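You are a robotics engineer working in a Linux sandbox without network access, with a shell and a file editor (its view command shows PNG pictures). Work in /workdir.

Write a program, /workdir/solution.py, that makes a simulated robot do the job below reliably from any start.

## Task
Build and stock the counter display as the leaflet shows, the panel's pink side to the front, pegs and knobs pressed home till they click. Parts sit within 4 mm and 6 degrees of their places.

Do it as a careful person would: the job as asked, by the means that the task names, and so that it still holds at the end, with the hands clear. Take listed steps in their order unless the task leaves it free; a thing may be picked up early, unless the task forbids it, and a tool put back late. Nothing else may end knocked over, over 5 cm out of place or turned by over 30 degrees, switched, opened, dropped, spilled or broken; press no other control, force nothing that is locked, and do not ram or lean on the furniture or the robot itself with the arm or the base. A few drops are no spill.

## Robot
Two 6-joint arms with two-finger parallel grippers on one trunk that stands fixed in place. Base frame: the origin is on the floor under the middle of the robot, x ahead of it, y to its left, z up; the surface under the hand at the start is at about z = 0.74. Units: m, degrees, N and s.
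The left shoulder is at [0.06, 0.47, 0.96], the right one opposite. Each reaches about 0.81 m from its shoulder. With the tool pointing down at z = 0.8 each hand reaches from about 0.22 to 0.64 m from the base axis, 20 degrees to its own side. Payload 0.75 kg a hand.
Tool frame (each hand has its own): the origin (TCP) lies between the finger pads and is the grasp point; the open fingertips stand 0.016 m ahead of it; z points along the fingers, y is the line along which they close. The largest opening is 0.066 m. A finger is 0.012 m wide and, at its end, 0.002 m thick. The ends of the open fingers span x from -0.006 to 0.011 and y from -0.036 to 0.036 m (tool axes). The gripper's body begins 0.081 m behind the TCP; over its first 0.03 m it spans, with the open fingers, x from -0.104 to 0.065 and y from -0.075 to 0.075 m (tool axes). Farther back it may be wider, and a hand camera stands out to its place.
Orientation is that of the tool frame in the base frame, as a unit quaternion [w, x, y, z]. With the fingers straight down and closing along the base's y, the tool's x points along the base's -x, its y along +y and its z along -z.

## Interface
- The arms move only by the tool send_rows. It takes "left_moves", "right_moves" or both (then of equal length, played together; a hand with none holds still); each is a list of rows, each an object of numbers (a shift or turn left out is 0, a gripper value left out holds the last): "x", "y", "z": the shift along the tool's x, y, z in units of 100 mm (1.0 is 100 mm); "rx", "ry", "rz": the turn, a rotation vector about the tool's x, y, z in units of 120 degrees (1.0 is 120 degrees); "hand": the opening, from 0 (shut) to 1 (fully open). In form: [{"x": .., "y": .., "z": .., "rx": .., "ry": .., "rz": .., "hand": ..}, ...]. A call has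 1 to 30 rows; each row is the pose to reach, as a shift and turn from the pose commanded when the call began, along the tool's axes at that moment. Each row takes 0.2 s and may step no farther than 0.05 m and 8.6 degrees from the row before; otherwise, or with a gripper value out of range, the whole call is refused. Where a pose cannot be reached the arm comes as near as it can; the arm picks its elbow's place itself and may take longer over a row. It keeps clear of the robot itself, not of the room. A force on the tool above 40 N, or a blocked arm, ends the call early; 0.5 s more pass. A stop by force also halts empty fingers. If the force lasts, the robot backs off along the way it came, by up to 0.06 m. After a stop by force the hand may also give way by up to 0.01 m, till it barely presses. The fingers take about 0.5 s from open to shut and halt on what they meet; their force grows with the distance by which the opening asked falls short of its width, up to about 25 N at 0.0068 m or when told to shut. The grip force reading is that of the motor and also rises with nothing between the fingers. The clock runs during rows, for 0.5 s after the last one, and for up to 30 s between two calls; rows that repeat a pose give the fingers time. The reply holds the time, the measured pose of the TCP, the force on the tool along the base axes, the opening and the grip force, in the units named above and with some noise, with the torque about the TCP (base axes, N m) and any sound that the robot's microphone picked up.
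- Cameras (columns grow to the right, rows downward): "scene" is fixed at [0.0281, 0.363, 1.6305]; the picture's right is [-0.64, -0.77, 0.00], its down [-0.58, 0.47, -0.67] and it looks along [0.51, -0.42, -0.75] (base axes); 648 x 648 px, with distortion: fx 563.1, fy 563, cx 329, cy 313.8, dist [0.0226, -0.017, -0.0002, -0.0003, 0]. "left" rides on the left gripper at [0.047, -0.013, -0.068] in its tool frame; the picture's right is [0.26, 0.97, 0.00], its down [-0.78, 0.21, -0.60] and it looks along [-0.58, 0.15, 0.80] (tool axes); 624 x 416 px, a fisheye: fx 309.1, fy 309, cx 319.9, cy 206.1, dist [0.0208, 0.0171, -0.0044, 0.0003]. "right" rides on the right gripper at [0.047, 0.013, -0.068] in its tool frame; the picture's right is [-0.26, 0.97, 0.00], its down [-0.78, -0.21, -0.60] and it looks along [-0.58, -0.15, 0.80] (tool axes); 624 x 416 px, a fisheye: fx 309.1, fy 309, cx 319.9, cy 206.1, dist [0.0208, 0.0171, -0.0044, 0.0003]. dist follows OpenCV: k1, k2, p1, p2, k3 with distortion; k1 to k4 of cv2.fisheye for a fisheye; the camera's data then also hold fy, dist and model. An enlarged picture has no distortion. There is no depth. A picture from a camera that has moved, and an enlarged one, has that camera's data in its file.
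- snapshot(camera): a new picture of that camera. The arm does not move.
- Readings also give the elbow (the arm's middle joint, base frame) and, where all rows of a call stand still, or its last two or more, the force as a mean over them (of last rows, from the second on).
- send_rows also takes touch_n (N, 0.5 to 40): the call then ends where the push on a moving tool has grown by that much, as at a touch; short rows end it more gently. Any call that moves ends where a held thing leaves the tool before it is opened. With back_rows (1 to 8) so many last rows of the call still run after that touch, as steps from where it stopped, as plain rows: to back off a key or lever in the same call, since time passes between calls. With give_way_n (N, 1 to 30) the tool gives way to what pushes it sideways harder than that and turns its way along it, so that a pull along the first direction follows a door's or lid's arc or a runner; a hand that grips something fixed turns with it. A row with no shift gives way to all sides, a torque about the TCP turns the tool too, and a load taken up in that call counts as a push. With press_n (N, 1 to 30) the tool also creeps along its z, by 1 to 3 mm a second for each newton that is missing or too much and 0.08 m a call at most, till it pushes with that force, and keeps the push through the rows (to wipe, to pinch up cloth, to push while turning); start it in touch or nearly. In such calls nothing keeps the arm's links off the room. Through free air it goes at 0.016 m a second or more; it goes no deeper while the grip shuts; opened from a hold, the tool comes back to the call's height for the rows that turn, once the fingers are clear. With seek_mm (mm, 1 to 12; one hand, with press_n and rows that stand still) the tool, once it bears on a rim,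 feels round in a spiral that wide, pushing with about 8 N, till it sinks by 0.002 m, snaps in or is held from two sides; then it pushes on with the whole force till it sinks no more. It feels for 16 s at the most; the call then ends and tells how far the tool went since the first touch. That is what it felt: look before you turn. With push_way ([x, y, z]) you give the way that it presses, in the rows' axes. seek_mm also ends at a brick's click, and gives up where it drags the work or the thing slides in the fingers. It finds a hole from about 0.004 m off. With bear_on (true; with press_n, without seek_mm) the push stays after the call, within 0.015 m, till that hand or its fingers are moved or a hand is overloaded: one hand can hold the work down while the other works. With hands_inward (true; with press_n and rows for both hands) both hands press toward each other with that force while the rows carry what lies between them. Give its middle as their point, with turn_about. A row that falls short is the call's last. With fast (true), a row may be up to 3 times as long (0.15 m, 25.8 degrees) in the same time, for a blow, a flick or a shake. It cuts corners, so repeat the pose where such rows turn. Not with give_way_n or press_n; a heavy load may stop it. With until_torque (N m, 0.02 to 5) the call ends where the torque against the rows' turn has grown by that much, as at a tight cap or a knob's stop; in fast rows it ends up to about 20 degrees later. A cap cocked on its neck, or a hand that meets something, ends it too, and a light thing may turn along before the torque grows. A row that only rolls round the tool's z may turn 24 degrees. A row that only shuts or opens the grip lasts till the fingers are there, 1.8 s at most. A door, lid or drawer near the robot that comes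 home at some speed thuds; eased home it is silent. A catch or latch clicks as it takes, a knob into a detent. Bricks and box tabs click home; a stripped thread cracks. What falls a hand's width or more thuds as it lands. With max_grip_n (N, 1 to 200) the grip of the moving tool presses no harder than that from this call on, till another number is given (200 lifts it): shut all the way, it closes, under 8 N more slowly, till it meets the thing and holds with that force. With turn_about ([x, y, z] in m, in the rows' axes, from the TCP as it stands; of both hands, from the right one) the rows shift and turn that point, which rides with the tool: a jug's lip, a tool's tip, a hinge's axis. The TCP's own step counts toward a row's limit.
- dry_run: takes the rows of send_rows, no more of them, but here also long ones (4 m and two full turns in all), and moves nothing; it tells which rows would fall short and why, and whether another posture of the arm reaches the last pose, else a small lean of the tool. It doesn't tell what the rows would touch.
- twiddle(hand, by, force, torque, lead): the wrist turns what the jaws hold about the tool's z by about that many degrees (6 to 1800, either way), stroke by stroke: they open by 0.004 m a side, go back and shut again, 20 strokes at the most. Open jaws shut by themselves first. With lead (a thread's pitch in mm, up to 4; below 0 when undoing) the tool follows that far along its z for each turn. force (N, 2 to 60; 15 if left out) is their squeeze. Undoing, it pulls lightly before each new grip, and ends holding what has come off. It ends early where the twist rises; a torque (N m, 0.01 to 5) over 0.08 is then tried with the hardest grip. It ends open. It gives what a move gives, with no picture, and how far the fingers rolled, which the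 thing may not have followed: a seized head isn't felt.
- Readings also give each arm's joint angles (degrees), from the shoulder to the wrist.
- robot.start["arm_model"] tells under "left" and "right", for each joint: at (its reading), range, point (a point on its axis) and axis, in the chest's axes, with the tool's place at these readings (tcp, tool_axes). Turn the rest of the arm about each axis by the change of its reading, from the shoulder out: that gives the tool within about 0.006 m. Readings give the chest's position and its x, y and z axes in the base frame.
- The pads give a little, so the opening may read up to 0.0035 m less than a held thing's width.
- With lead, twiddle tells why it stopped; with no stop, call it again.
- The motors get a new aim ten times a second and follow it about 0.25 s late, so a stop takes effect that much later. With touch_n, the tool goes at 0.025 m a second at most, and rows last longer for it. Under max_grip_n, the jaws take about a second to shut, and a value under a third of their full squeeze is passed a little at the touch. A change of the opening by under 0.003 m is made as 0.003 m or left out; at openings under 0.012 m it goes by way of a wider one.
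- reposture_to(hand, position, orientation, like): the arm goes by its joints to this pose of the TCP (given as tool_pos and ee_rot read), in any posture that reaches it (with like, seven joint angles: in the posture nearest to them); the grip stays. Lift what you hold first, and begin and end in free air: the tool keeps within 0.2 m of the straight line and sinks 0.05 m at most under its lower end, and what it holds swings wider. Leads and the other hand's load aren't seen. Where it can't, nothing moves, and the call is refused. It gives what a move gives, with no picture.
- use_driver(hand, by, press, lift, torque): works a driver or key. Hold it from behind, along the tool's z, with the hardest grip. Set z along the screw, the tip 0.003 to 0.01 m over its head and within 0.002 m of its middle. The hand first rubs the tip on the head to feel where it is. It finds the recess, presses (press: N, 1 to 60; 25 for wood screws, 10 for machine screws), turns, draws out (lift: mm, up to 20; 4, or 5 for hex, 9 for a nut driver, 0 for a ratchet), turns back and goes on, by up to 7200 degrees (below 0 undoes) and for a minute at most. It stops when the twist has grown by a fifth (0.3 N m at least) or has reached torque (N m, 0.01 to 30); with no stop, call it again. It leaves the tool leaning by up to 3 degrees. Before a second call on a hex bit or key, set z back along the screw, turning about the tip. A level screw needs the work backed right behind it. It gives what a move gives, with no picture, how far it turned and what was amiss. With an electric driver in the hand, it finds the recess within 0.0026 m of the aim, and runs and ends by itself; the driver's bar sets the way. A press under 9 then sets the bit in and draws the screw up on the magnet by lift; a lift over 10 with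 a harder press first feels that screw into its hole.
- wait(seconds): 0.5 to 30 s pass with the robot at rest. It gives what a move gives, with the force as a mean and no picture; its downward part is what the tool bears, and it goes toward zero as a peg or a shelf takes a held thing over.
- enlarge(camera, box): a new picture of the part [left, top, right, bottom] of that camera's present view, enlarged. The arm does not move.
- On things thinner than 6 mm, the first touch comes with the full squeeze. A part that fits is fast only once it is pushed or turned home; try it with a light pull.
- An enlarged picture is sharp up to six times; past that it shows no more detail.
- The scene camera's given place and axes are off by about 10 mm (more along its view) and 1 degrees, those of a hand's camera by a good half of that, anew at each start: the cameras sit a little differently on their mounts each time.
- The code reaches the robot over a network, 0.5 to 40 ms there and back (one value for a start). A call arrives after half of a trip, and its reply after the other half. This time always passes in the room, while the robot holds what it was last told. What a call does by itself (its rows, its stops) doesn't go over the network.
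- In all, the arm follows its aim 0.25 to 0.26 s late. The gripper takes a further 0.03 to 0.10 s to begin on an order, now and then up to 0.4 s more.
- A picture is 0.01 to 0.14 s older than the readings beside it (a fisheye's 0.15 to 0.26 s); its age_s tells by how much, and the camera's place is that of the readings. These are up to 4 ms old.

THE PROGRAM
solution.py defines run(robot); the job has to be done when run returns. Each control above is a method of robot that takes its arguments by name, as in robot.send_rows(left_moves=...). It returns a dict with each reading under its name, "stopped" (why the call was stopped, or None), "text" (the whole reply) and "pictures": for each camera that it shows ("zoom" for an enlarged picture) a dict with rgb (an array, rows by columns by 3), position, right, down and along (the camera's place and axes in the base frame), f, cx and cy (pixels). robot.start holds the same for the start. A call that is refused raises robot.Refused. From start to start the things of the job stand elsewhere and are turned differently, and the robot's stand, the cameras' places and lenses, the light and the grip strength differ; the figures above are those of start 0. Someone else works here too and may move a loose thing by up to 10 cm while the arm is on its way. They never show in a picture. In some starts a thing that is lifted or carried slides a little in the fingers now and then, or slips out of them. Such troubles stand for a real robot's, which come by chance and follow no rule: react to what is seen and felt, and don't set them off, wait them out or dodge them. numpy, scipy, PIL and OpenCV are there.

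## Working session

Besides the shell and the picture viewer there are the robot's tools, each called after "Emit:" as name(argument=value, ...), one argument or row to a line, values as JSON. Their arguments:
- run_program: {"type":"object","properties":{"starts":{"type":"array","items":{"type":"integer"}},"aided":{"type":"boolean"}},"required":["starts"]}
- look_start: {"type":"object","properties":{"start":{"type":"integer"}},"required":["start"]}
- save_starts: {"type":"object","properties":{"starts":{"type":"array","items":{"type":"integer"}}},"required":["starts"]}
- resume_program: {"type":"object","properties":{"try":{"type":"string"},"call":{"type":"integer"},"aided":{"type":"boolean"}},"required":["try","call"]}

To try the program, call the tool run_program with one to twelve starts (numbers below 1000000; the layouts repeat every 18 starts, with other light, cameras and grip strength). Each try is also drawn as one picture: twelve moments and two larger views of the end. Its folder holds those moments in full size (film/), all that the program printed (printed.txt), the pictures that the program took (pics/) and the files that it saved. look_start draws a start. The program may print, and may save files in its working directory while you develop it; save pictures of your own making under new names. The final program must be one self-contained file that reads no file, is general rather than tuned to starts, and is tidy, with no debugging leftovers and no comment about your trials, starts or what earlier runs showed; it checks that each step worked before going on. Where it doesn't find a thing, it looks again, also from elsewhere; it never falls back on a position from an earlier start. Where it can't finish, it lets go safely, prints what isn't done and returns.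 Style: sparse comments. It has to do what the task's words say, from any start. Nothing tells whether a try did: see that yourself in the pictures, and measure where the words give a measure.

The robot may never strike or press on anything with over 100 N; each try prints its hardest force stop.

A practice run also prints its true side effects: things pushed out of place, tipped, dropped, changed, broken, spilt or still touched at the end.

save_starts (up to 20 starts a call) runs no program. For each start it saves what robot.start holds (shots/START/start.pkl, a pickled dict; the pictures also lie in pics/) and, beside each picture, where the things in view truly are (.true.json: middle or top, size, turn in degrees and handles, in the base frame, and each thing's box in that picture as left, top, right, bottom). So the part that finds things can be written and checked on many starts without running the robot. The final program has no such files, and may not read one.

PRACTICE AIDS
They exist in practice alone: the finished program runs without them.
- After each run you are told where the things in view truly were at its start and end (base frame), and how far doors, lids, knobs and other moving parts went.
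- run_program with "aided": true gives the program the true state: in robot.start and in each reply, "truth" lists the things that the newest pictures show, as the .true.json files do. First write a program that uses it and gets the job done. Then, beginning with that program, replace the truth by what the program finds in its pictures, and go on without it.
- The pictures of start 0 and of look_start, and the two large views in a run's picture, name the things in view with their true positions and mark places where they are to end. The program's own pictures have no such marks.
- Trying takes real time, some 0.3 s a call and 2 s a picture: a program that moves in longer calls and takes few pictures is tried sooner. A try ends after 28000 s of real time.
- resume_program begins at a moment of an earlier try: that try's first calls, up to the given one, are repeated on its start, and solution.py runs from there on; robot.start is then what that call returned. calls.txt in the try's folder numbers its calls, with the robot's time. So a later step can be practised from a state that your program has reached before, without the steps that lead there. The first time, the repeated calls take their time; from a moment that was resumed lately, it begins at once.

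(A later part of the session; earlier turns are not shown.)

```bash
cd /workdir; wc -l src/*.py; cat src/11_mating.py
```

```text
   288 src/01_math.py
   121 src/02_parts.py
   219 src/03_vision.py
    95 src/04_belief.py
   161 src/05_arm.py
   285 src/06_motion.py
   221 src/07_looking.py
   310 src/08_finding.py
   187 src/09_handling.py
   267 src/10_base.py
   316 src/11_mating.py
   403 src/12_build.py
  2873 total

# ---------------------------------------------------------------- putting one part into another

# For each kind of part: its play at its place (mm and degrees), and how far short of it it may be seen (mm).
SEATING = {"post": (0.2, 0.15, 2.5), "panel": (0.4, 0.2, 2.5), "header": (0.4, 0.2, 2.5), "peg": (0.2, 0.8, 3.5),
           "card": (0.7, 3, 3), "knob": (0.2, 0.5, 3.5), "tub": (0.7, 0.5, 2.5)}


class Fit:
    """How a part goes home, in mm: its pose there and the way in, both in the first host's frame; the travel
    from the first touch to home, and how much of it shows that the part has entered; the part's leading points."""

    stray = 0.008  # how far aside a part may be seen and still count as being in its place's mouth
    overshoot = 3  # a part can't lie beyond a stop, so it may be seen so many times farther off that way

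    def __init__(self, part, hosts, seat, way, depth, bite, *points, rolls=(0,), spare=0.0, sway=0.0,
                 capture=0.004):
        self.part, self.hosts, self.way = part, hosts, way
        self.seat = pose(seat[:3, 3] * MM, seat[:3, :3])
        self.depth, self.bite, self.points = depth * MM, bite * MM, np.array(points) * MM
        self.rolls = pose(rotation=spin(2, np.array(rolls) * DEG))  # the turns about its own axis that make no odds
        self.spare = spare  # how far short of home it may be let go, to slide the rest by itself
        self.sway = sway  # how far the first host may rock back when it is touched
        self.capture = capture  # how far aside the part may be and still go in
        self.clicked = False

    def frame(self):
        return self.hosts[0].pose

    @property
    def forward(self):
        return self.frame()[:3, :3] @ self.way

    @property
    def home(self):
        return self.frame() @ self.seat

    def place(self, gap):
        """The part's pose in the room, `gap` short of the first touch."""
        return shifted(self.home, -(self.depth + gap) * self.forward)

    def tool(self, gap):
        return self.place(gap) @ inv(self.part.local)

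    def span(self, gap):
        """The poses at which the part may be let go, and the shift from there to `gap` short of the first touch."""
        return self.place(self.spare - self.depth) @ self.rolls, (self.spare - self.depth - gap) * self.forward

    def mouths(self):
        return apply(self.place(0), self.points)

    def gaps(self):
        return (self.mouths() - apply(self.part.pose, self.points)) @ self.forward

    def aside(self):
        return apply(self.part.pose, self.points) - self.mouths() + np.outer(self.gaps(), self.forward)

    def short(self):
        """How far the part still is from home."""
        return self.gaps().max() + self.depth

    def rock(self, base):
        """Allows for the hosts having been rocked about their feet."""
        self.hosts[0].loosen(variances(0, self.sway * np.array([250, 25, 80])), base.pose @ pose(SOCKET_V * MM * Y))

    def engaged(self):
        return self.gaps().min() < 0 and self.short() > -0.03 and norm(self.aside()).max() < self.stray

    def seated(self):
        return self.engaged() and -self.overshoot < self.short() / (SEATING[self.part.kind][2] * MM) < 1

    def note(self, place):
        """Notes the part as mounted at a pose."""
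        carrier = self.hosts[-1 if self.hosts[-1].kind == "base" else 0]
        self.part.put(place, variances(*SEATING[self.part.kind][:2]), carrier)


class Grooves(Fit):
    """A fit between two posts, in the axes of the base, from the middle between the posts' tops."""

    stray = 0.02

    def frame(self):
        first, second, base = (host.pose for host in self.hosts)
        along = second[:3, 3] - first[:3, 3]
        return frame((first + second)[:3, 3] / 2, base[:3, 2], np.cross(base[:3, 2], along))

    def rock(self, _):
        for post in self.hosts[:2]:
            post.loosen(variances(0, 0.2), post.pose @ pose(-POST_HEIGHT * MM * Z))


class Hook(Fit):
    """A fit on a peg, from the peg's collar and in the panel's axes as the peg slants them."""

    overshoot = 1

    def frame(self):
        panel, peg = (host.pose for host in self.hosts)
        return pose(peg[:3, 3], alignment(panel[:3, 1], peg[:3, 2]) @ panel[:3, :3])


class Fitter(Dragger):
    """Guides a held part home under the eyes of both hands."""

    def holder(self, part):
        return next((arm for arm in self.arms if arm.load is part), None)

    def fetch(self, fit, grasps, bonus, opening, thickness, lift, gap, doubt, radius=None, gropes=()):
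        """Takes a part up in a way that suits its place, unless it is in a hand already."""
        part, arm = fit.part, self.holder(fit.part)
        if not arm:
            lift = (fit.gaps().min() - gap) * fit.forward if fit.engaged() else lift * Z
            arm, grasp, _ = self.choose_with_room(part, grasps, bonus, opening, lift, *fit.span(gap))
            self.approach(arm, part, grasp, opening, doubt, radius)
            self.clasp(arm, part, grasp, thickness, gropes=gropes)
            self.lift(arm, lift)
        return arm

    def shake(self, arm, shift, twist):
        """Allows for the load having moved in the fingers."""
        self.check_hold(arm)
        doubt = variances((shift, 0.3 * shift, shift), (0.6 * twist, twist, 0.4 * twist))
        arm.load.loosen(doubt, arm.tool.pose @ pose(TIP))

    def find_in_hand(self, arm, shots):
        """Measures how the load sits in the fingers, in which it may have slid or swung. Returns the share
        and the number of the edge points that bear this out."""
        part, tool, before = arm.load, arm.tool.pose, self.belief.save()
        down = -Z + tool[2, 1] * tool[:3, 1]
        best, state = (0.0, 0.0), before
        for slid, shift, twist in [(0, 1.5, 2), (0, 4, 10)] + [(slid, 5, 6) for slid in (10, -10, 20, 30, 40, 50)]:
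            part.local = inv(tool) @ shifted(part.pose, slid * MM * down)
            if part.shape.distance(apply(inv(part.local), TIP[None] - 0.008 * Z))[0] < 0.012:
                self.shake(arm, shift, twist)
                good, share = self.review(part, shots, 0.45)
                if share > 0.5 and good * share > 1.04 * best[0] * best[1]:
                    best, state = (share, good), self.belief.save()
            self.belief.restore(before)
        self.belief.restore(state)
        return best

    def track(self, arm, shot):
        """Studies the load, and tries whether it has slid where it fits badly."""
        before = self.belief.save()
        found, after = self.study(shot, arm.load, 0.45), self.belief.save()
        if found and found[0] < 0.6:
            self.belief.restore(before)
            better = self.find_in_hand(arm, [shot])
            print("  > tracked", fmt(found, 2), fmt(better, 2))
            if better[0] > found[0] + 0.2 and better[1] > max(1.3 * found[1], 60):
                return better
            self.belief.restore(after)
        return found

    def regard(self, arm, fit):
        """Finds the hosts and the load again in whole pictures. Returns whether the load was seen."""
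        shot = self.shoot(self.other(arm).camera)
        share, count = self.spot(shot, self.base, (level(3, 1), level(20, 6), level(10, 3))) or (1, 0)
        if share < 0.55 and count >= 100 * share:
            raise Lost(self.base)
        fit.rock(self.base)
        for host in fit.hosts:
            if host is not self.base:
                self.study(shot, host)
        seen = self.find_in_hand(arm, [shot, self.shoot(arm.camera)])[0] > 0
        self.report(fit, "regarded")
        return seen

    def present(self, arm, fit, gap, rate, near=0.12, far=0.22, bonus=0.0):
        """Holds the load before its place, and brings the other hand's camera to where it sees both."""
        other = self.other(arm)
        fit.seat[:3, :3] = (inv(fit.frame()) @ self.best_target(arm, *fit.span(gap), bonus))[:3, :3]
        self.make_way(arm, fit.tool(gap))
        self.travel(arm, fit.tool(gap))
        self.check_hold(arm)
        arm.way_out = fit.tool(gap)
        end = fit.tool(fit.spare - fit.depth)
        ahead = arm.solve(np.array([fit.tool(0), end, backed(end, STAND_OFF)]))[0]
        points = np.vstack([fit.mouths(), apply(fit.part.pose, fit.points)])
        for _ in range(2):
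            self.travel(other, self.vantage(other, points, rate, near, far, ahead=ahead), hand=OPENING)
            if self.regard(arm, fit):
                return
            rate = functools.partial(lambda old, ways: old(ways) + RNG.normal(size=len(ways)), rate)
        raise Trouble(f"the {fit.part.name} is not to be seen in the hand")

    def compare(self, arm, fit, radius=0.03, both=False):
        """Measures the load against its hosts in enlarged pictures of its leading points."""
        cameras = [self.other(arm).camera] + [arm.camera] * both
        fit.rock(self.base)
        for camera, point in itertools.product(cameras, fit.points):
            gap = np.clip(fit.gaps().mean(), 0, 0.04)
            shot = self.shoot(camera, apply(fit.place(gap / 2), point), radius + gap / 2)
            seen = [self.study(shot, host, 0.45) for host in fit.hosts] + [self.track(arm, shot)]
            if camera is cameras[0] and any(found and found[0] < 0.3 for found in seen):
                if not self.regard(arm, fit):
                    raise Trouble(f"the {fit.part.name} is not to be seen in the hand")
                break
        self.report(fit, "seen")

    def report(self, fit, words):
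        print("  >", words, fit.part.name, "aside", fmt(fit.aside() / MM), "gaps", fmt(fit.gaps() / MM), "sd", fmt(np.sqrt(np.diag(fit.part.doubt(fit.hosts[0], fit.points[0]))) / MM, 2), "tilt", fmt(offset(fit.place(0), fit.part.pose)[3:] / DEG))

    def enter(self, arm, fit, tolerance, both):
        """Leads the load into the mouth of its place. Where it lands on the rim, it is aimed to the other side."""
        lead = np.zeros(3)
        for attempt in range(7):
            if fit.gaps().min() < 0.008:
                self.line(arm, shifted(arm.tool.pose, (fit.gaps().min() - 0.012) * fit.forward), 0.008)
            elif fit.gaps().min() > 0.016:
                self.line(arm, fit.tool(0.013), 0.008)
            self.ease(arm, fit.tool(0.006 + fit.sway * (attempt > 0)))
            self.shake(arm, 0.2, 0.3)
            self.compare(arm, fit, both=both)
            if norm(fit.aside()).max() > 0.008 or fit.gaps().min() < 0.001:
                continue
            for gap in (0.0035, 0.002, 0.003, 0.002):
                self.ease(arm, shifted(fit.tool(gap), lead))
                self.report(fit, "eased")
                if norm(fit.aside() - lead).max() < tolerance:
                    break
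            self.ease(arm, shifted(fit.tool(-min(fit.bite + 0.003 + fit.sway, fit.depth)), lead), 0.0015, learn=0)
            self.report(fit, "pecked")
            self.shake(arm, 0.7, 0.7)
            self.compare(arm, fit)
            if fit.gaps().max() < -fit.bite and norm(fit.aside()).max() < fit.capture:
                return
            lead = 0.7 * lead - 0.4 * fit.aside()[fit.gaps().argmax()] + 0.0003 * RNG.choice(ring_of(fit.forward, 8))
            lead *= min(1, 1.5 * tolerance / norm(lead))
            print("  > lead", fmt(lead / MM))
        raise Trouble(f"the {fit.part.name} does not go in")

    def drive(self, arm, fit, forces, close=1.0 * MM):
        """Slides an entered load home, and pushes harder each time that it stays short."""
        while fit.short() > fit.spare + 0.03:
            before = fit.short()
            self.line(arm, fit.tool(max(before - 0.045, fit.spare + 0.02) - fit.depth), 0.006)
            self.shake(arm, 0.7, 0.7)
            self.compare(arm, fit, 0.06)
            if fit.short() > before - 0.005:
                break
        spares = np.arange(0, fit.spare + 1e-6, 0.002)
        joints = arm.solve(np.array([fit.tool(spare - fit.depth) for spare in spares]))[0]
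        spare = spares[np.argmax((self.clearance(arm, joints, 0.02, alone=True) > 0.005) | (spares == spares[-1]))]
        for force in forces:
            self.ease(arm, fit.tool(spare - fit.depth - 0.001), 0.003, force * fit.forward, 0)
            self.report(fit, "pushed")
            self.shake(arm, 0.7, 0.7)
            self.compare(arm, fit, 0.05)
            if fit.short() < spare + close:
                return
        raise Trouble(f"the {fit.part.name} does not go home")

    def lean(self, arm, q, force, sliding=False):
        """Pushes with a force from the given joints; sliding, also with what their friction takes of it."""
        way = np.sign(np.linalg.solve(arm.jacobian(q), np.r_[force, 0, 0, 0]))
        return self.send(arm, [arm.rest(q) + sliding * way * arm.play(q) + arm.give(q, force)] * (1 + sliding))

    def heard_click(self):
        return any(sound in self.heard for sound in ("snap", "click"))

    def press(self, arm, fit, most, brace=None):
        """Pushes an entered load harder and harder till it clicks; another hand may hold against it."""
        self.heard, start, gone, given = "", shifted(arm.tool.pose, -fit.aside().mean(0)), 0.0, 0.0
        anchor, push, hold = brace and brace.joints, 2.0, 2.0
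        while push <= most and gone < fit.depth + 0.012 and abs(given) < 0.008:
            done = self.lean(arm, arm.solve(shifted(start, (gone + 0.001) * fit.forward))[0], push * fit.forward, True)
            gone = (arm.tool.pose - start)[:3, 3] @ fit.forward
            if brace:
                given = (brace.tool.pose - brace.tool_at(anchor))[:3, 3] @ fit.forward
            print("  > press", push, hold, fmt((arm.tool.pose - start)[:3, 3] / MM), brace and fmt((brace.tool.pose - brace.tool_at(anchor))[:3, 3] / MM), fmt(arm.wrench[:3], 0), brace and fmt(brace.wrench[:3], 0), fmt((arm.flange(arm.rest(arm.joints) - arm.give(arm.joints, arm.wrench)) - arm.command)[:3, 3] / MM))
            push += 2.5 if given < 0.002 else 0.5
            hold += 2.5 if given > -0.002 else 0.5
            if self.heard_click() or not done or brace and not self.lean(brace, anchor, -hold * fit.forward):
                break
        hands = [(arm, arm.joints)] + [(brace, anchor)] * bool(brace)
        ramps = [np.linspace(hand.refine(hand.joints, hand.command), hand.rest(q), int(push / 5) + 2)
                 for hand, q in hands]
        for commands in list(zip(*ramps))[1:]:
            for (hand, _), command in zip(hands, commands):
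                self.send(hand, [command])
        fit.clicked = self.heard_click()

    def check_seat(self, fit, arms):
        """Looks whether a part is at its place, from more sides if need be, and notes it there."""
        part, released, astray = fit.part, fit.part.pose, 0
        along = pose(fit.home[:3, 3], alignment(Z, fit.forward))
        doubts = [variances((0.3, 0.3, 2), 0.3), variances((1.5, 1.5, 3), 2),
                  variances((1.5, 1.5, 5 + fit.spare / MM), 3)]
        others = () if fit.clicked else self.views_round(arms[0], fit.home[:3, 3], 0.7, 0.16, 0.3, [part])
        for arm in itertools.chain(arms, others):
            fit.note(fit.home)
            shot = self.shoot(arm.camera, part.position, max(0.045, 1.3 * part.shape.radius()))
            for host in fit.hosts:
                self.study(shot, host)
            share, count = self.spot(shot, part, doubts, along) or (0, 0)
            seen = share >= 0.55 and count > 25
            print("  > left", part.name, round(share, 2), round(count), twist(offset(fit.home, part.pose)))
            if seen and fit.seated():
                return fit.note(part.pose if part in self.pegs else fit.home)
            astray += seen
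            if astray == 2 and not fit.clicked:
                part.attach(None)
                raise Trouble(f"the {part.name} is not home")
        if fit.clicked:
            return fit.note(fit.home)
        part.put(released, variances(1, 1))
        raise Lost(part)

    def leave(self, arm, fit, opening=None, eyes=None):
        """Lets go of a part at its place, and checks that it stays there."""
        arm.way_out = None
        self.relax(arm)
        self.release(arm, opening=opening)
        self.check_seat(fit, eyes or [self.other(arm), arm])
```

```bash
cd /workdir; cat src/12_build.py
```

```text
# ---------------------------------------------------------------- building the display

SLOT_DEPTH, SLOT_SWING = 0.014, 0.8 * DEG / MM
TRIES = 8


def post_grasps():
    """Grasps from either side of a post, and a bonus for low ones across the plain faces."""
    height, tilt = grid(np.arange(-150, -9, 20), np.arange(-70, 71, 10) * DEG).T
    grasps, bonus = [], []
    for closing, along, lead, toll in ((Y, X, 3, 0), (X, Y, 7, 0.3)):
        ways = np.outer(np.sin(tilt), along) - np.outer(np.cos(tilt), Z)
        points = 3.85 * X + np.outer(height, Z) + np.outer(lead * np.sign(tilt), along)
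        grasps.append(pinches(points * MM, closing, ways))
        bonus.append(np.tile(-4 * MM * height - toll, 2))
    return np.concatenate(grasps), np.concatenate(bonus)


def sheet_grasps(places, depth, most):
    """Pinches on a sheet's top edge. Where the sheet is too far away, the fingers lean across it and it swings
    in line with them as it leaves its rack. Gives the grasps before and after that, and their bonus."""
    u, tilt, swing = grid(places, np.arange(-44, 45, 4) * DEG, np.arange(0, most + 1, 1.5) * DEG).T
    ways = np.outer(np.sin(tilt), X) - np.outer(np.cos(tilt), Z)
    tips = (np.outer(u, X) - depth * Z) * MM
    held = pinches(tips, Y, ways)
    wedge = 5 * np.cos(swing) + (depth / np.cos(tilt) + 5 * abs(np.tan(tilt))) * np.sin(swing)
    closings = np.outer(np.cos(swing), Y) - np.sin(swing)[:, None] * ways
    taken = pinches(tips + (wedge[:, None] / 2 * closings - 2.5 * Y) * MM, closings,
                    np.cos(swing)[:, None] * ways + np.outer(np.sin(swing), Y))
    return taken, held, np.tile(-15 * swing - tilt ** 2 - 0.02 * abs(u), 2)


def peg_grasps(lean):
    """Fingers across the middle of the rod, where they fit between the rails of its rack."""
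    tilt, roll = grid(np.arange(-10, 31, 5) * DEG, np.arange(-16, 17, 8) * DEG).T
    ways = np.outer(np.sin(tilt), Z) - np.outer(np.cos(tilt), Y)
    grasps = pinches((np.outer(3.0 * np.tan(tilt), Z) - (0, 3.0, 23.4)) * MM, X, ways)
    return pose(rotation=spin(2, np.tile(roll, 2))) @ grasps, np.tile(-3 * (tilt - lean) ** 2 - 4 * roll ** 2, 2)


def brace_poses(u):
    """Shut fingertips against the panel's back near a hole, and a bonus for those nearest to it."""
    aside, lean, back, roll = grid((-48, -36, -24, -14, 0, 14, 24), np.arange(30, 81, 10) * DEG,
                                   np.arange(12, 50, 6) * DEG, np.arange(0, 360, 22.5) * DEG).T
    ways = np.cos(back)[:, None] * (np.outer(np.sin(lean), X) - np.outer(np.cos(lean), Z)) - np.outer(np.sin(back), Y)
    tips = np.outer(u + aside, X) + 2.5 * Y - np.outer(HOLE_DROP + 13 * (aside == 0), Z)
    poses = frame(tips * MM, ways, Y) @ pose(rotation=spin(2, roll)) @ pose(-TIP)
    fingers = np.vstack([FINGER, FINGER * [1, -1, 1, 1]])
    pierced = panel_shape().box((u - 5, u + 5), (0, 5.5), (-HOLE_DROP - 5, 5 - HOLE_DROP))
    sunk = fingers[:, 3] - pierced.distance(apply(poses, fingers[:, :3]))
    at_tip = sunk[:, fingers[:, 2] > 0.01].max(1)
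    fair = sunk.max(1) < at_tip + 0.0003
    return shifted(poses, np.outer(at_tip, Y))[fair], -0.012 * abs(aside[fair])


def card_grasps():
    """Pinches on a card's faces, beside its hole."""
    side, tilt = grid((-1, 1), np.arange(-10, 56, 5) * DEG).T
    ways = -np.outer(side * np.sin(tilt), X) - np.outer(np.cos(tilt), Z)
    return pinches((np.outer(side, 16 * X) + 3 * Z) * MM, Y, ways), np.tile(-tilt ** 2, 2)


def round_hold(part):
    """The grasps by which a tub or a knob can be put in its place, the opening for them, and its thickness."""
    return (round_grasps(-18, 0, 50), *TUB[:2]) if part.kind == "tub" else (round_grasps(-1.5, 4, 100), *KNOB[:2])


def from_height(height, toward=np.zeros(3)):
    """Rates the directions to a camera by their rise, and by how they agree with another one."""
    return lambda ways: ways @ toward - 6 * (ways[:, 2] - height) ** 2


class Builder(Fitter):
    """The steps of the leaflet."""

    def take_stock(self):
        self.survey()
        self.tell_ends(self.pegs, (0, 0, -23), Y, PEG_DOUBT)
        self.tell_ends(self.posts, (TENON_X, 0, 0), Z, POST_DOUBT)
        for parts in (self.posts, self.pegs, self.knobs):
            parts.sort(key=lambda part: -part.position[1])
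        for part in self.things:
            part.origin = part.pose

    def fit_of(self, part):
        """Where and how a part goes into the display."""
        if part in self.posts:
            side = (-1, 1)[self.posts.index(part)]
            seat = pose((side * (SOCKET_U + TENON_X), SOCKET_V, POST_HEIGHT), spin(2, np.pi * (side > 0)))
            return Fit(part, [self.base], seat, -Z, TENON_LENGTH, 3.5, (TENON_X, 0, -POST_HEIGHT - TENON_LENGTH))
        if part in self.pegs:
            seat = frame((HOLES[self.pegs.index(part)], -2.5, -HOLE_DROP), Y, Z)
            return Fit(part, [self.panel], seat, Y, STUB, -2.5, (0, 0, STUB),
                       rolls=range(-60, 61, 15), sway=0.004, capture=0.0012)
        if part in self.cards:
            hosts = [self.panel, self.pegs[self.cards.index(part)]]
            return Hook(part, hosts, pose(-CARD_OUT * Y), Y, PEG_LENGTH - CARD_OUT, 9, (0, 0, 0), sway=0.002)
        if part in self.knobs:
            return Fit(part, [self.posts[self.knobs.index(part)]], pose(KNOB_FLAT * Z), -Z, DOWEL, 1.5,
                       (0, 0, -KNOB_FLAT), rolls=range(0, 360, 20), sway=0.001, capture=0.002)
        if part in self.tubs:
            seat = pose((WELLS[self.tubs.index(part)], WELL_V, TUB_HEIGHT - WELL_DEPTH))
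            return Fit(part, [self.base], seat, -Z, WELL_DEPTH, 4, (0, 0, -TUB_HEIGHT), rolls=range(0, 360, 20))
        bottom, height = (0, PANEL_HEIGHT) if part is self.panel else (PANEL_HEIGHT, HEADER_HEIGHT)
        return Grooves(part, [*self.posts, self.base], pose((0, 0, bottom + height - POST_HEIGHT)), -Z,
                       POST_HEIGHT - bottom, 4.5, (-136, 0, -height), (136, 0, -height), spare=0.012)

    def haunts(self, part):
        return super().haunts(part) + [self.fit_of(part).home]

    def handy(self, part):
        """Whether a tub or a knob will be easy to take to its place when the display stands."""
        before, (grasps, opening, _) = self.belief.save(), round_hold(part)
        try:
            for other in (*self.posts, self.panel, *self.pegs, *self.cards, self.header):
                other.put(self.fit_of(other).home, variances(0, 0), self.base)
            with hidden([body for body in self.loose_parts() if body is not part]):
                self.choose(part, grasps, steepness(part, grasps), opening, 0.045 * Z, *self.fit_of(part).span(0.03),
                            least=-1.5 - part.pose[2, 2])
            return True
        except NoHold:
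            return False
        finally:
            self.belief.restore(before)

    def make_ready(self):
        """Moves the tubs and knobs that would be hard to get at later."""
        for part in self.loose_parts():
            for moves in range(4):
                self.orient(part)
                if moves and part.pose[2, 2] > 0.9 or self.handy(part):
                    break
                with contextlib.suppress(NoHold):
                    self.set_aside(part)

    def stand_post(self, post):
        fit = self.fit_of(post)
        arm = self.fetch(fit, *post_grasps(), 0.038, 0.023, 0.07, 0.054, level(2, 0.7, 0.5, 0.5))
        fit.spare = 0.012
        self.present(arm, fit, 0.05, from_height(0.5))
        self.enter(arm, fit, 0.8 * MM, True)
        self.drive(arm, fit, (1, 4, 8))
        self.leave(arm, fit)

    def draw_out(self, arm, foot, most):
        """Pulls a sheet up and along its slot. As the slot lets it lean further, the wrist draws its top back, so
        that it is nearly in line with the fingers when it comes free. The outstretched elbow stays as it is."""
        start, name = arm.tool.pose, arm.load.name
        swings = pose(TIP) @ pose(rotation=spin(0, np.arange(-30, 30, 0.1) * DEG)) @ pose(-TIP)
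        along = -0.9 * (start[:3, 2] @ foot[:3, 0]) * foot[:3, 0]
        upright, height, lean = start, 0.0, 0.0
        for _ in range(40):
            rise = (apply(arm.tool.pose, TIP) - apply(upright, TIP))[2]
            if rise > (3.4 if arm.width < 0.0055 else 5) * SLOT_DEPTH:
                return
            height = min(height + (0.002 if rise < 1.3 * SLOT_DEPTH else 0.007), rise + 0.028)
            lean = np.clip(SLOT_SWING * (rise - 0.004), lean, most)
            upright = foot @ turn(lean * X) @ inv(foot) @ start
            q = arm.solve(shifted(upright @ swings, rise * Z + min(rise + 0.002, 1.6 * SLOT_DEPTH) * along))[0]
            q = q[abs(q[:, 2] - arm.joints[2]).argmin()]
            way = np.sign(q - arm.joints) * (abs(q - arm.joints) > HARDLY)
            q[2], way[1:3] = arm.joints[2], (-1, -0.55)
            pull = 1.0 + 450 * (height - rise)
            self.send(arm, [arm.rest(q) + way * arm.play(q) + arm.give(q, pull * Z)])
            print("  > pull", round(pull, 1), round(lean / DEG, 1), fmt((apply(arm.tool.pose, TIP) - apply(start, TIP)) / MM), arm.width, fmt(arm.wrench[:3], 0))
            self.check_hold(arm)
        self.line(arm, start, 0.006)
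        self.release(arm)
        raise Trouble(f"the {name} did not come up")

    def take_sheet(self, sheet, fit):
        """Tips a sheet towards the robot if it leans away, pinches it and draws it out of its rack."""
        taken, held, bonus = sheet_grasps((-20, -10, 0, 10, 20), 11.5, 45)
        top, opening = pose(-fit.points[0, 2] * Z), 0.05
        rest, most = (3 * DEG, 11 * DEG) if sheet is self.panel else (1 * DEG, 0)
        for _ in range(3):
            foot = standing(*apply(sheet.pose, -top[:3, 3]), bearing(sheet.pose[:3, 0]))
            lean = min(offset(foot, sheet.pose)[3] + 0.008 / top[2, 3], rest)
            near, goal = (foot @ turn(angle * X) @ top for angle in (lean, rest))
            arm, grasp, k = self.choose_with_room(sheet, inv(sheet.pose) @ near @ taken, bonus, opening,
                                                  0.03 * Z - 0.2 * top[2, 3] * foot[:3, 1], *fit.span(0.04), held)
            self.approach(arm, sheet, grasp, opening, level(2, 0.5, 0.3, 0.5), None, 1.3 * MM)
            self.clasp(arm, sheet, grasp, 0.005, 0.025)
            if norm((goal - near)[:3, 3]) < 0.004:
                break
            self.line(arm, shifted(arm.tool.pose, (goal - near)[:3, 3]), 0.006)
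            self.release(arm)
            sheet.put(goal, variances((2, 1, 1), (3, 0.2, 0.5)), about=foot)
            if self.sight(arm.camera, sheet) < 0.5:
                raise Lost(sheet)
        else:
            raise Trouble(f"the {sheet.name} leans away")
        self.draw_out(arm, foot, most)
        sheet.local = inv(held[k])
        self.shake(arm, 2, 3)
        self.report(fit, "taken")

    def slide_sheet(self, sheet):
        fit = self.fit_of(sheet)
        if not (self.holder(sheet) or fit.engaged()):
            self.take_sheet(sheet, fit)
        _, grasps, bonus = sheet_grasps((-20, 0, 20), 11.5, 0)
        arm = self.fetch(fit, grasps, bonus, 0.02, 0.005, 0.05, 0.026, variances(1, 0.5))
        fit.spare *= 2.5
        self.present(arm, fit, 0.026, from_height(0.35, -self.base.pose[:3, 1]), 0.2, 0.3)
        self.enter(arm, fit, 1.0 * MM, False)
        self.drive(arm, fit, (1, 3, 6), 2 * MM)
        self.leave(arm, fit, 0.02)

    def right_panel(self):
        """Notes that the panel, left alone, stands upright again."""
        foot = self.base.pose @ pose(SOCKET_V * MM * Y)
        self.panel.put(foot @ pose(PANEL_HEIGHT * MM * Z), variances((1, 0.4, 0.2), (0.5, 0.1, 0.2)),
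                       self.base, foot)

    def best_brace(self, arm, poses, bonus):
        """Of the poses behind the panel, the one that suits an arm best, and its score."""
        tools = self.panel.pose @ poses
        hover = shifted(backed(tools, STAND_OFF), 0.008 * self.panel.pose[:3, 1])
        palms = self.panel.shape.distance(apply(poses, arm.palm[:, :3])) - arm.palm[:, 3]
        score = self.fitness(arm, np.stack([hover, tools], 1), 0, [self.panel, self.other(arm).load],
                             np.where(palms.min(1) > 0.012, bonus, -np.inf), 300, False)
        return poses[score.argmax()], score.max()

    def brace(self, arm, poses, bonus):
        """Sets the shut fingertips against the back of the panel."""
        grasp, score = self.best_brace(arm, poses, bonus)
        if np.isinf(score):
            raise Trouble("no way to hold against the peg")
        print("GRASP brace", fmt(apply(grasp, TIP) / MM), fmt(grasp[:3, 2], 2), round(score, 2))
        self.travel(arm, backed(self.panel.pose @ shifted(grasp, 0.008 * Y), STAND_OFF), hand=0)
        for distance in (STAND_OFF, 0.018):
            self.line(arm, backed(self.panel.pose @ shifted(grasp, 0.008 * Y), distance))
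            self.sight(arm.camera, self.panel)
        self.line(arm, self.panel.pose @ shifted(grasp, 0.006 * Y), 0.008)
        self.ease(arm, self.panel.pose @ shifted(grasp, 0.003 * Y))
        self.ease(arm, self.panel.pose @ grasp, 0.002, -2 * self.panel.pose[:3, 1], 0)
        print("  > braced", twist(offset(self.panel.pose @ grasp @ pose(TIP), arm.tool.pose @ pose(TIP))), fmt(arm.joints / DEG, 0))

    def plant_peg(self, peg):
        fit, u = self.fit_of(peg), HOLES[self.pegs.index(peg)]
        grasps = peg_grasps((22 if u == HOLES[-1] else 10) * DEG)
        arm = self.fetch(fit, *grasps, 0.024, 0.010, 0.03, 0.02, variances((1.5, 0.7, 2.5), (0.7, 2, 0)), 0.04,
                         np.outer((1.2, -1.2, 2.4, -2.4), MM * Z))
        other, braces, now, scores = self.other(arm), brace_poses(u), arm.joints, []
        for arm.joints in arm.solve(fit.span(0)[0] @ inv(peg.local))[0]:
            scores.append(self.best_brace(other, *braces)[1])
        arm.joints = now
        self.present(arm, fit, 0.02, from_height(0.25, self.base.pose[:3, :3] @ (-2, -2, 0)), bonus=np.array(scores))
        self.enter(arm, fit, 0.6 * MM, True)
        self.brace(other, *braces)
        self.press(arm, fit, 22, other)
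        self.line(other, backed(shifted(other.tool.pose, 0.008 * fit.forward), STAND_OFF))
        self.right_panel()
        if not fit.clicked:
            raise Trouble("the peg does not click")
        self.leave(arm, fit, eyes=[arm, other])

    def hang_card(self, card):
        fit = self.fit_of(card)
        arm = self.fetch(fit, *card_grasps(), 0.017, 0.002, 0.035, 0.02, level(1.5, 2, 2, 0.5), 0.05)
        self.present(arm, fit, 0.02, from_height(0.25, self.base.pose[:3, :3] @ (-1.5, -2.5, 0)))
        self.enter(arm, fit, 0.9 * MM, False)
        for _ in range(5):
            self.ease(arm, fit.tool(-fit.depth))
            self.shake(arm, 0.4, 0.7)
            self.compare(arm, fit, 0.05)
            if abs(fit.short()) < 1.0 * MM:
                break
        fit.seat[2, 3] -= CARD_SAG * MM
        self.ease(arm, fit.tool(-fit.depth))
        self.right_panel()
        self.leave(arm, fit, 0.012)

    def fetch_round(self, fit):
        """Takes a tub or a knob up, first turning it over if no grasp suits both it and its place."""
        part, (grasps, opening, thickness) = fit.part, round_hold(fit.part)
        for _ in range(4):
            self.orient(part)
            with contextlib.suppress(NoHold):
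                bonus = steepness(part, grasps)
                return self.fetch(fit, grasps, bonus, opening, thickness, 0.045, 0.03, variances(2, 0), 0.04)
            self.set_aside(part)
        raise Trouble(f"the {part.name} can't be brought the right way up")

    def cap_post(self, knob):
        fit = self.fit_of(knob)
        arm = self.fetch_round(fit)
        self.present(arm, fit, 0.02, from_height(0.1), 0.12, 0.24)
        self.enter(arm, fit, 0.8 * MM, True)
        self.press(arm, fit, 24)
        if not fit.clicked:
            raise Trouble("the knob does not click")
        self.leave(arm, fit)

    def place_tub(self, tub):
        fit = self.fit_of(tub)
        arm = self.fetch_round(fit)
        self.present(arm, fit, 0.02, from_height(0.5, -self.base.pose[:3, 1]), 0.14, 0.28)
        self.enter(arm, fit, 0.9 * MM, False)
        self.drive(arm, fit, (1, 3), 3 * MM)
        self.leave(arm, fit)

    def mount(self, method, part):
        """Does a part's step, unless the part slipped away at it and has been found at its place."""
        fit = self.fit_of(part)
        if fit.seated() and not self.holder(part) and part not in self.pegs + self.knobs:
            fit.note(fit.home)
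        else:
            method(part)

    def steps(self):
        """Each step's name and method. A part is named by its list and number, since the first step sorts them."""
        def on(method, parts, k=0):
            return lambda: self.mount(method, parts[k])

        return [("finding the parts", self.take_stock), ("placing the base", self.bring_base),
                ("making ready", self.make_ready),
                ("right post", on(self.stand_post, self.posts, 1)), ("left post", on(self.stand_post, self.posts)),
                ("panel", on(self.slide_sheet, [self.panel])),
                *((f"peg {k + 1}", on(self.plant_peg, self.pegs, k)) for k in range(4)),
                *((card.name, on(self.hang_card, [card])) for card in self.cards),
                ("header", on(self.slide_sheet, [self.header])),
                ("left knob", on(self.cap_post, self.knobs)), ("right knob", on(self.cap_post, self.knobs, 1)),
                *((tub.name, on(self.place_tub, [tub])) for tub in self.tubs),
                ("last look", self.inspect), ("drawing back", self.withdraw)]

    def inspect(self):
        """Looks the finished display over from the front, and tells of any part that isn't at its place."""
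        middle, shares = apply(self.base.pose, (0, 0.02, 0.09)), {}
        for arm in self.arms:
            self.park(self.other(arm))
            side = unit(self.base.pose[:3, :3] @ (-0.5 * arm.sign, -1, 0.9))
            self.travel(arm, self.vantage(arm, middle, lambda ways: 6 * ways @ side, 0.24, 0.34), hand=OPENING)
            for shot in (self.shoot(arm.camera), self.shoot(arm.camera, middle + 0.07 * arm.sign * Y, 0.11)):
                for part in (self.base, *self.mounted()):
                    if found := self.study(shot, part, 0.4):
                        shares[part] = max(shares.get(part, 0), found[0])
        print("  > last", [round(share, 2) for share in shares.values()])
        for part, share in shares.items():
            if share < 0.4:
                print(f"the {part.name} is not seen at its place")

    def withdraw(self):
        for arm in self.arms:
            self.park(arm)

    def recover(self, regrasp):
        """Draws the load out of any fit, finds what is lost, and brings the base back if it has been moved."""
        for arm in self.arms:
            with contextlib.suppress(Lost):
                self.check_hold(arm)
            if arm.load and arm.way_out is not None:
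                self.line(arm, arm.way_out, 0.006)
            arm.way_out = None
            if regrasp and arm.load and arm.load.kind in ("peg", "knob", "tub"):
                self.lay_down(arm)
        for body in self.things:
            if body.lost and body.origin is not None:
                self.search(body)
        if self.base_brought and not self.base_placed(1.3):
            self.withdraw()
            with contextlib.suppress(NoHold):
                self.bring_base()

    def persist(self, step):
        """Does a step, and sets things right and tries again where it goes wrong."""
        for attempt in range(TRIES):
            try:
                if attempt:
                    self.recover(attempt % 3 == 0)
                return step()
            except (Trouble, self.robot.Refused) as trouble:
                print(trouble)
        raise Trouble(f"given up after {TRIES} tries")

    def let_go(self):
        """Puts down what the hands hold, and draws them back."""
        for arm in self.arms:
            with contextlib.suppress(Trouble, self.robot.Refused):
                if arm.load and arm.way_out is not None:
                    self.line(arm, arm.way_out, 0.006)
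                if arm.load:
                    self.lay_down(arm)
        for arm in self.arms:
            with contextlib.suppress(Trouble, self.robot.Refused):
                if arm.load:
                    self.release(arm)
                self.park(arm)


def run(robot):
    builder = Builder(robot)
    steps = builder.steps()
    for done, (_, step) in enumerate(steps):
        try:
            builder.persist(step)
        except Trouble as trouble:
            builder.let_go()
            print(f"Stopped ({trouble}). Not done:", ", ".join(name for name, _ in steps[done:]))
            return
    print("All steps of the leaflet are done.")
```

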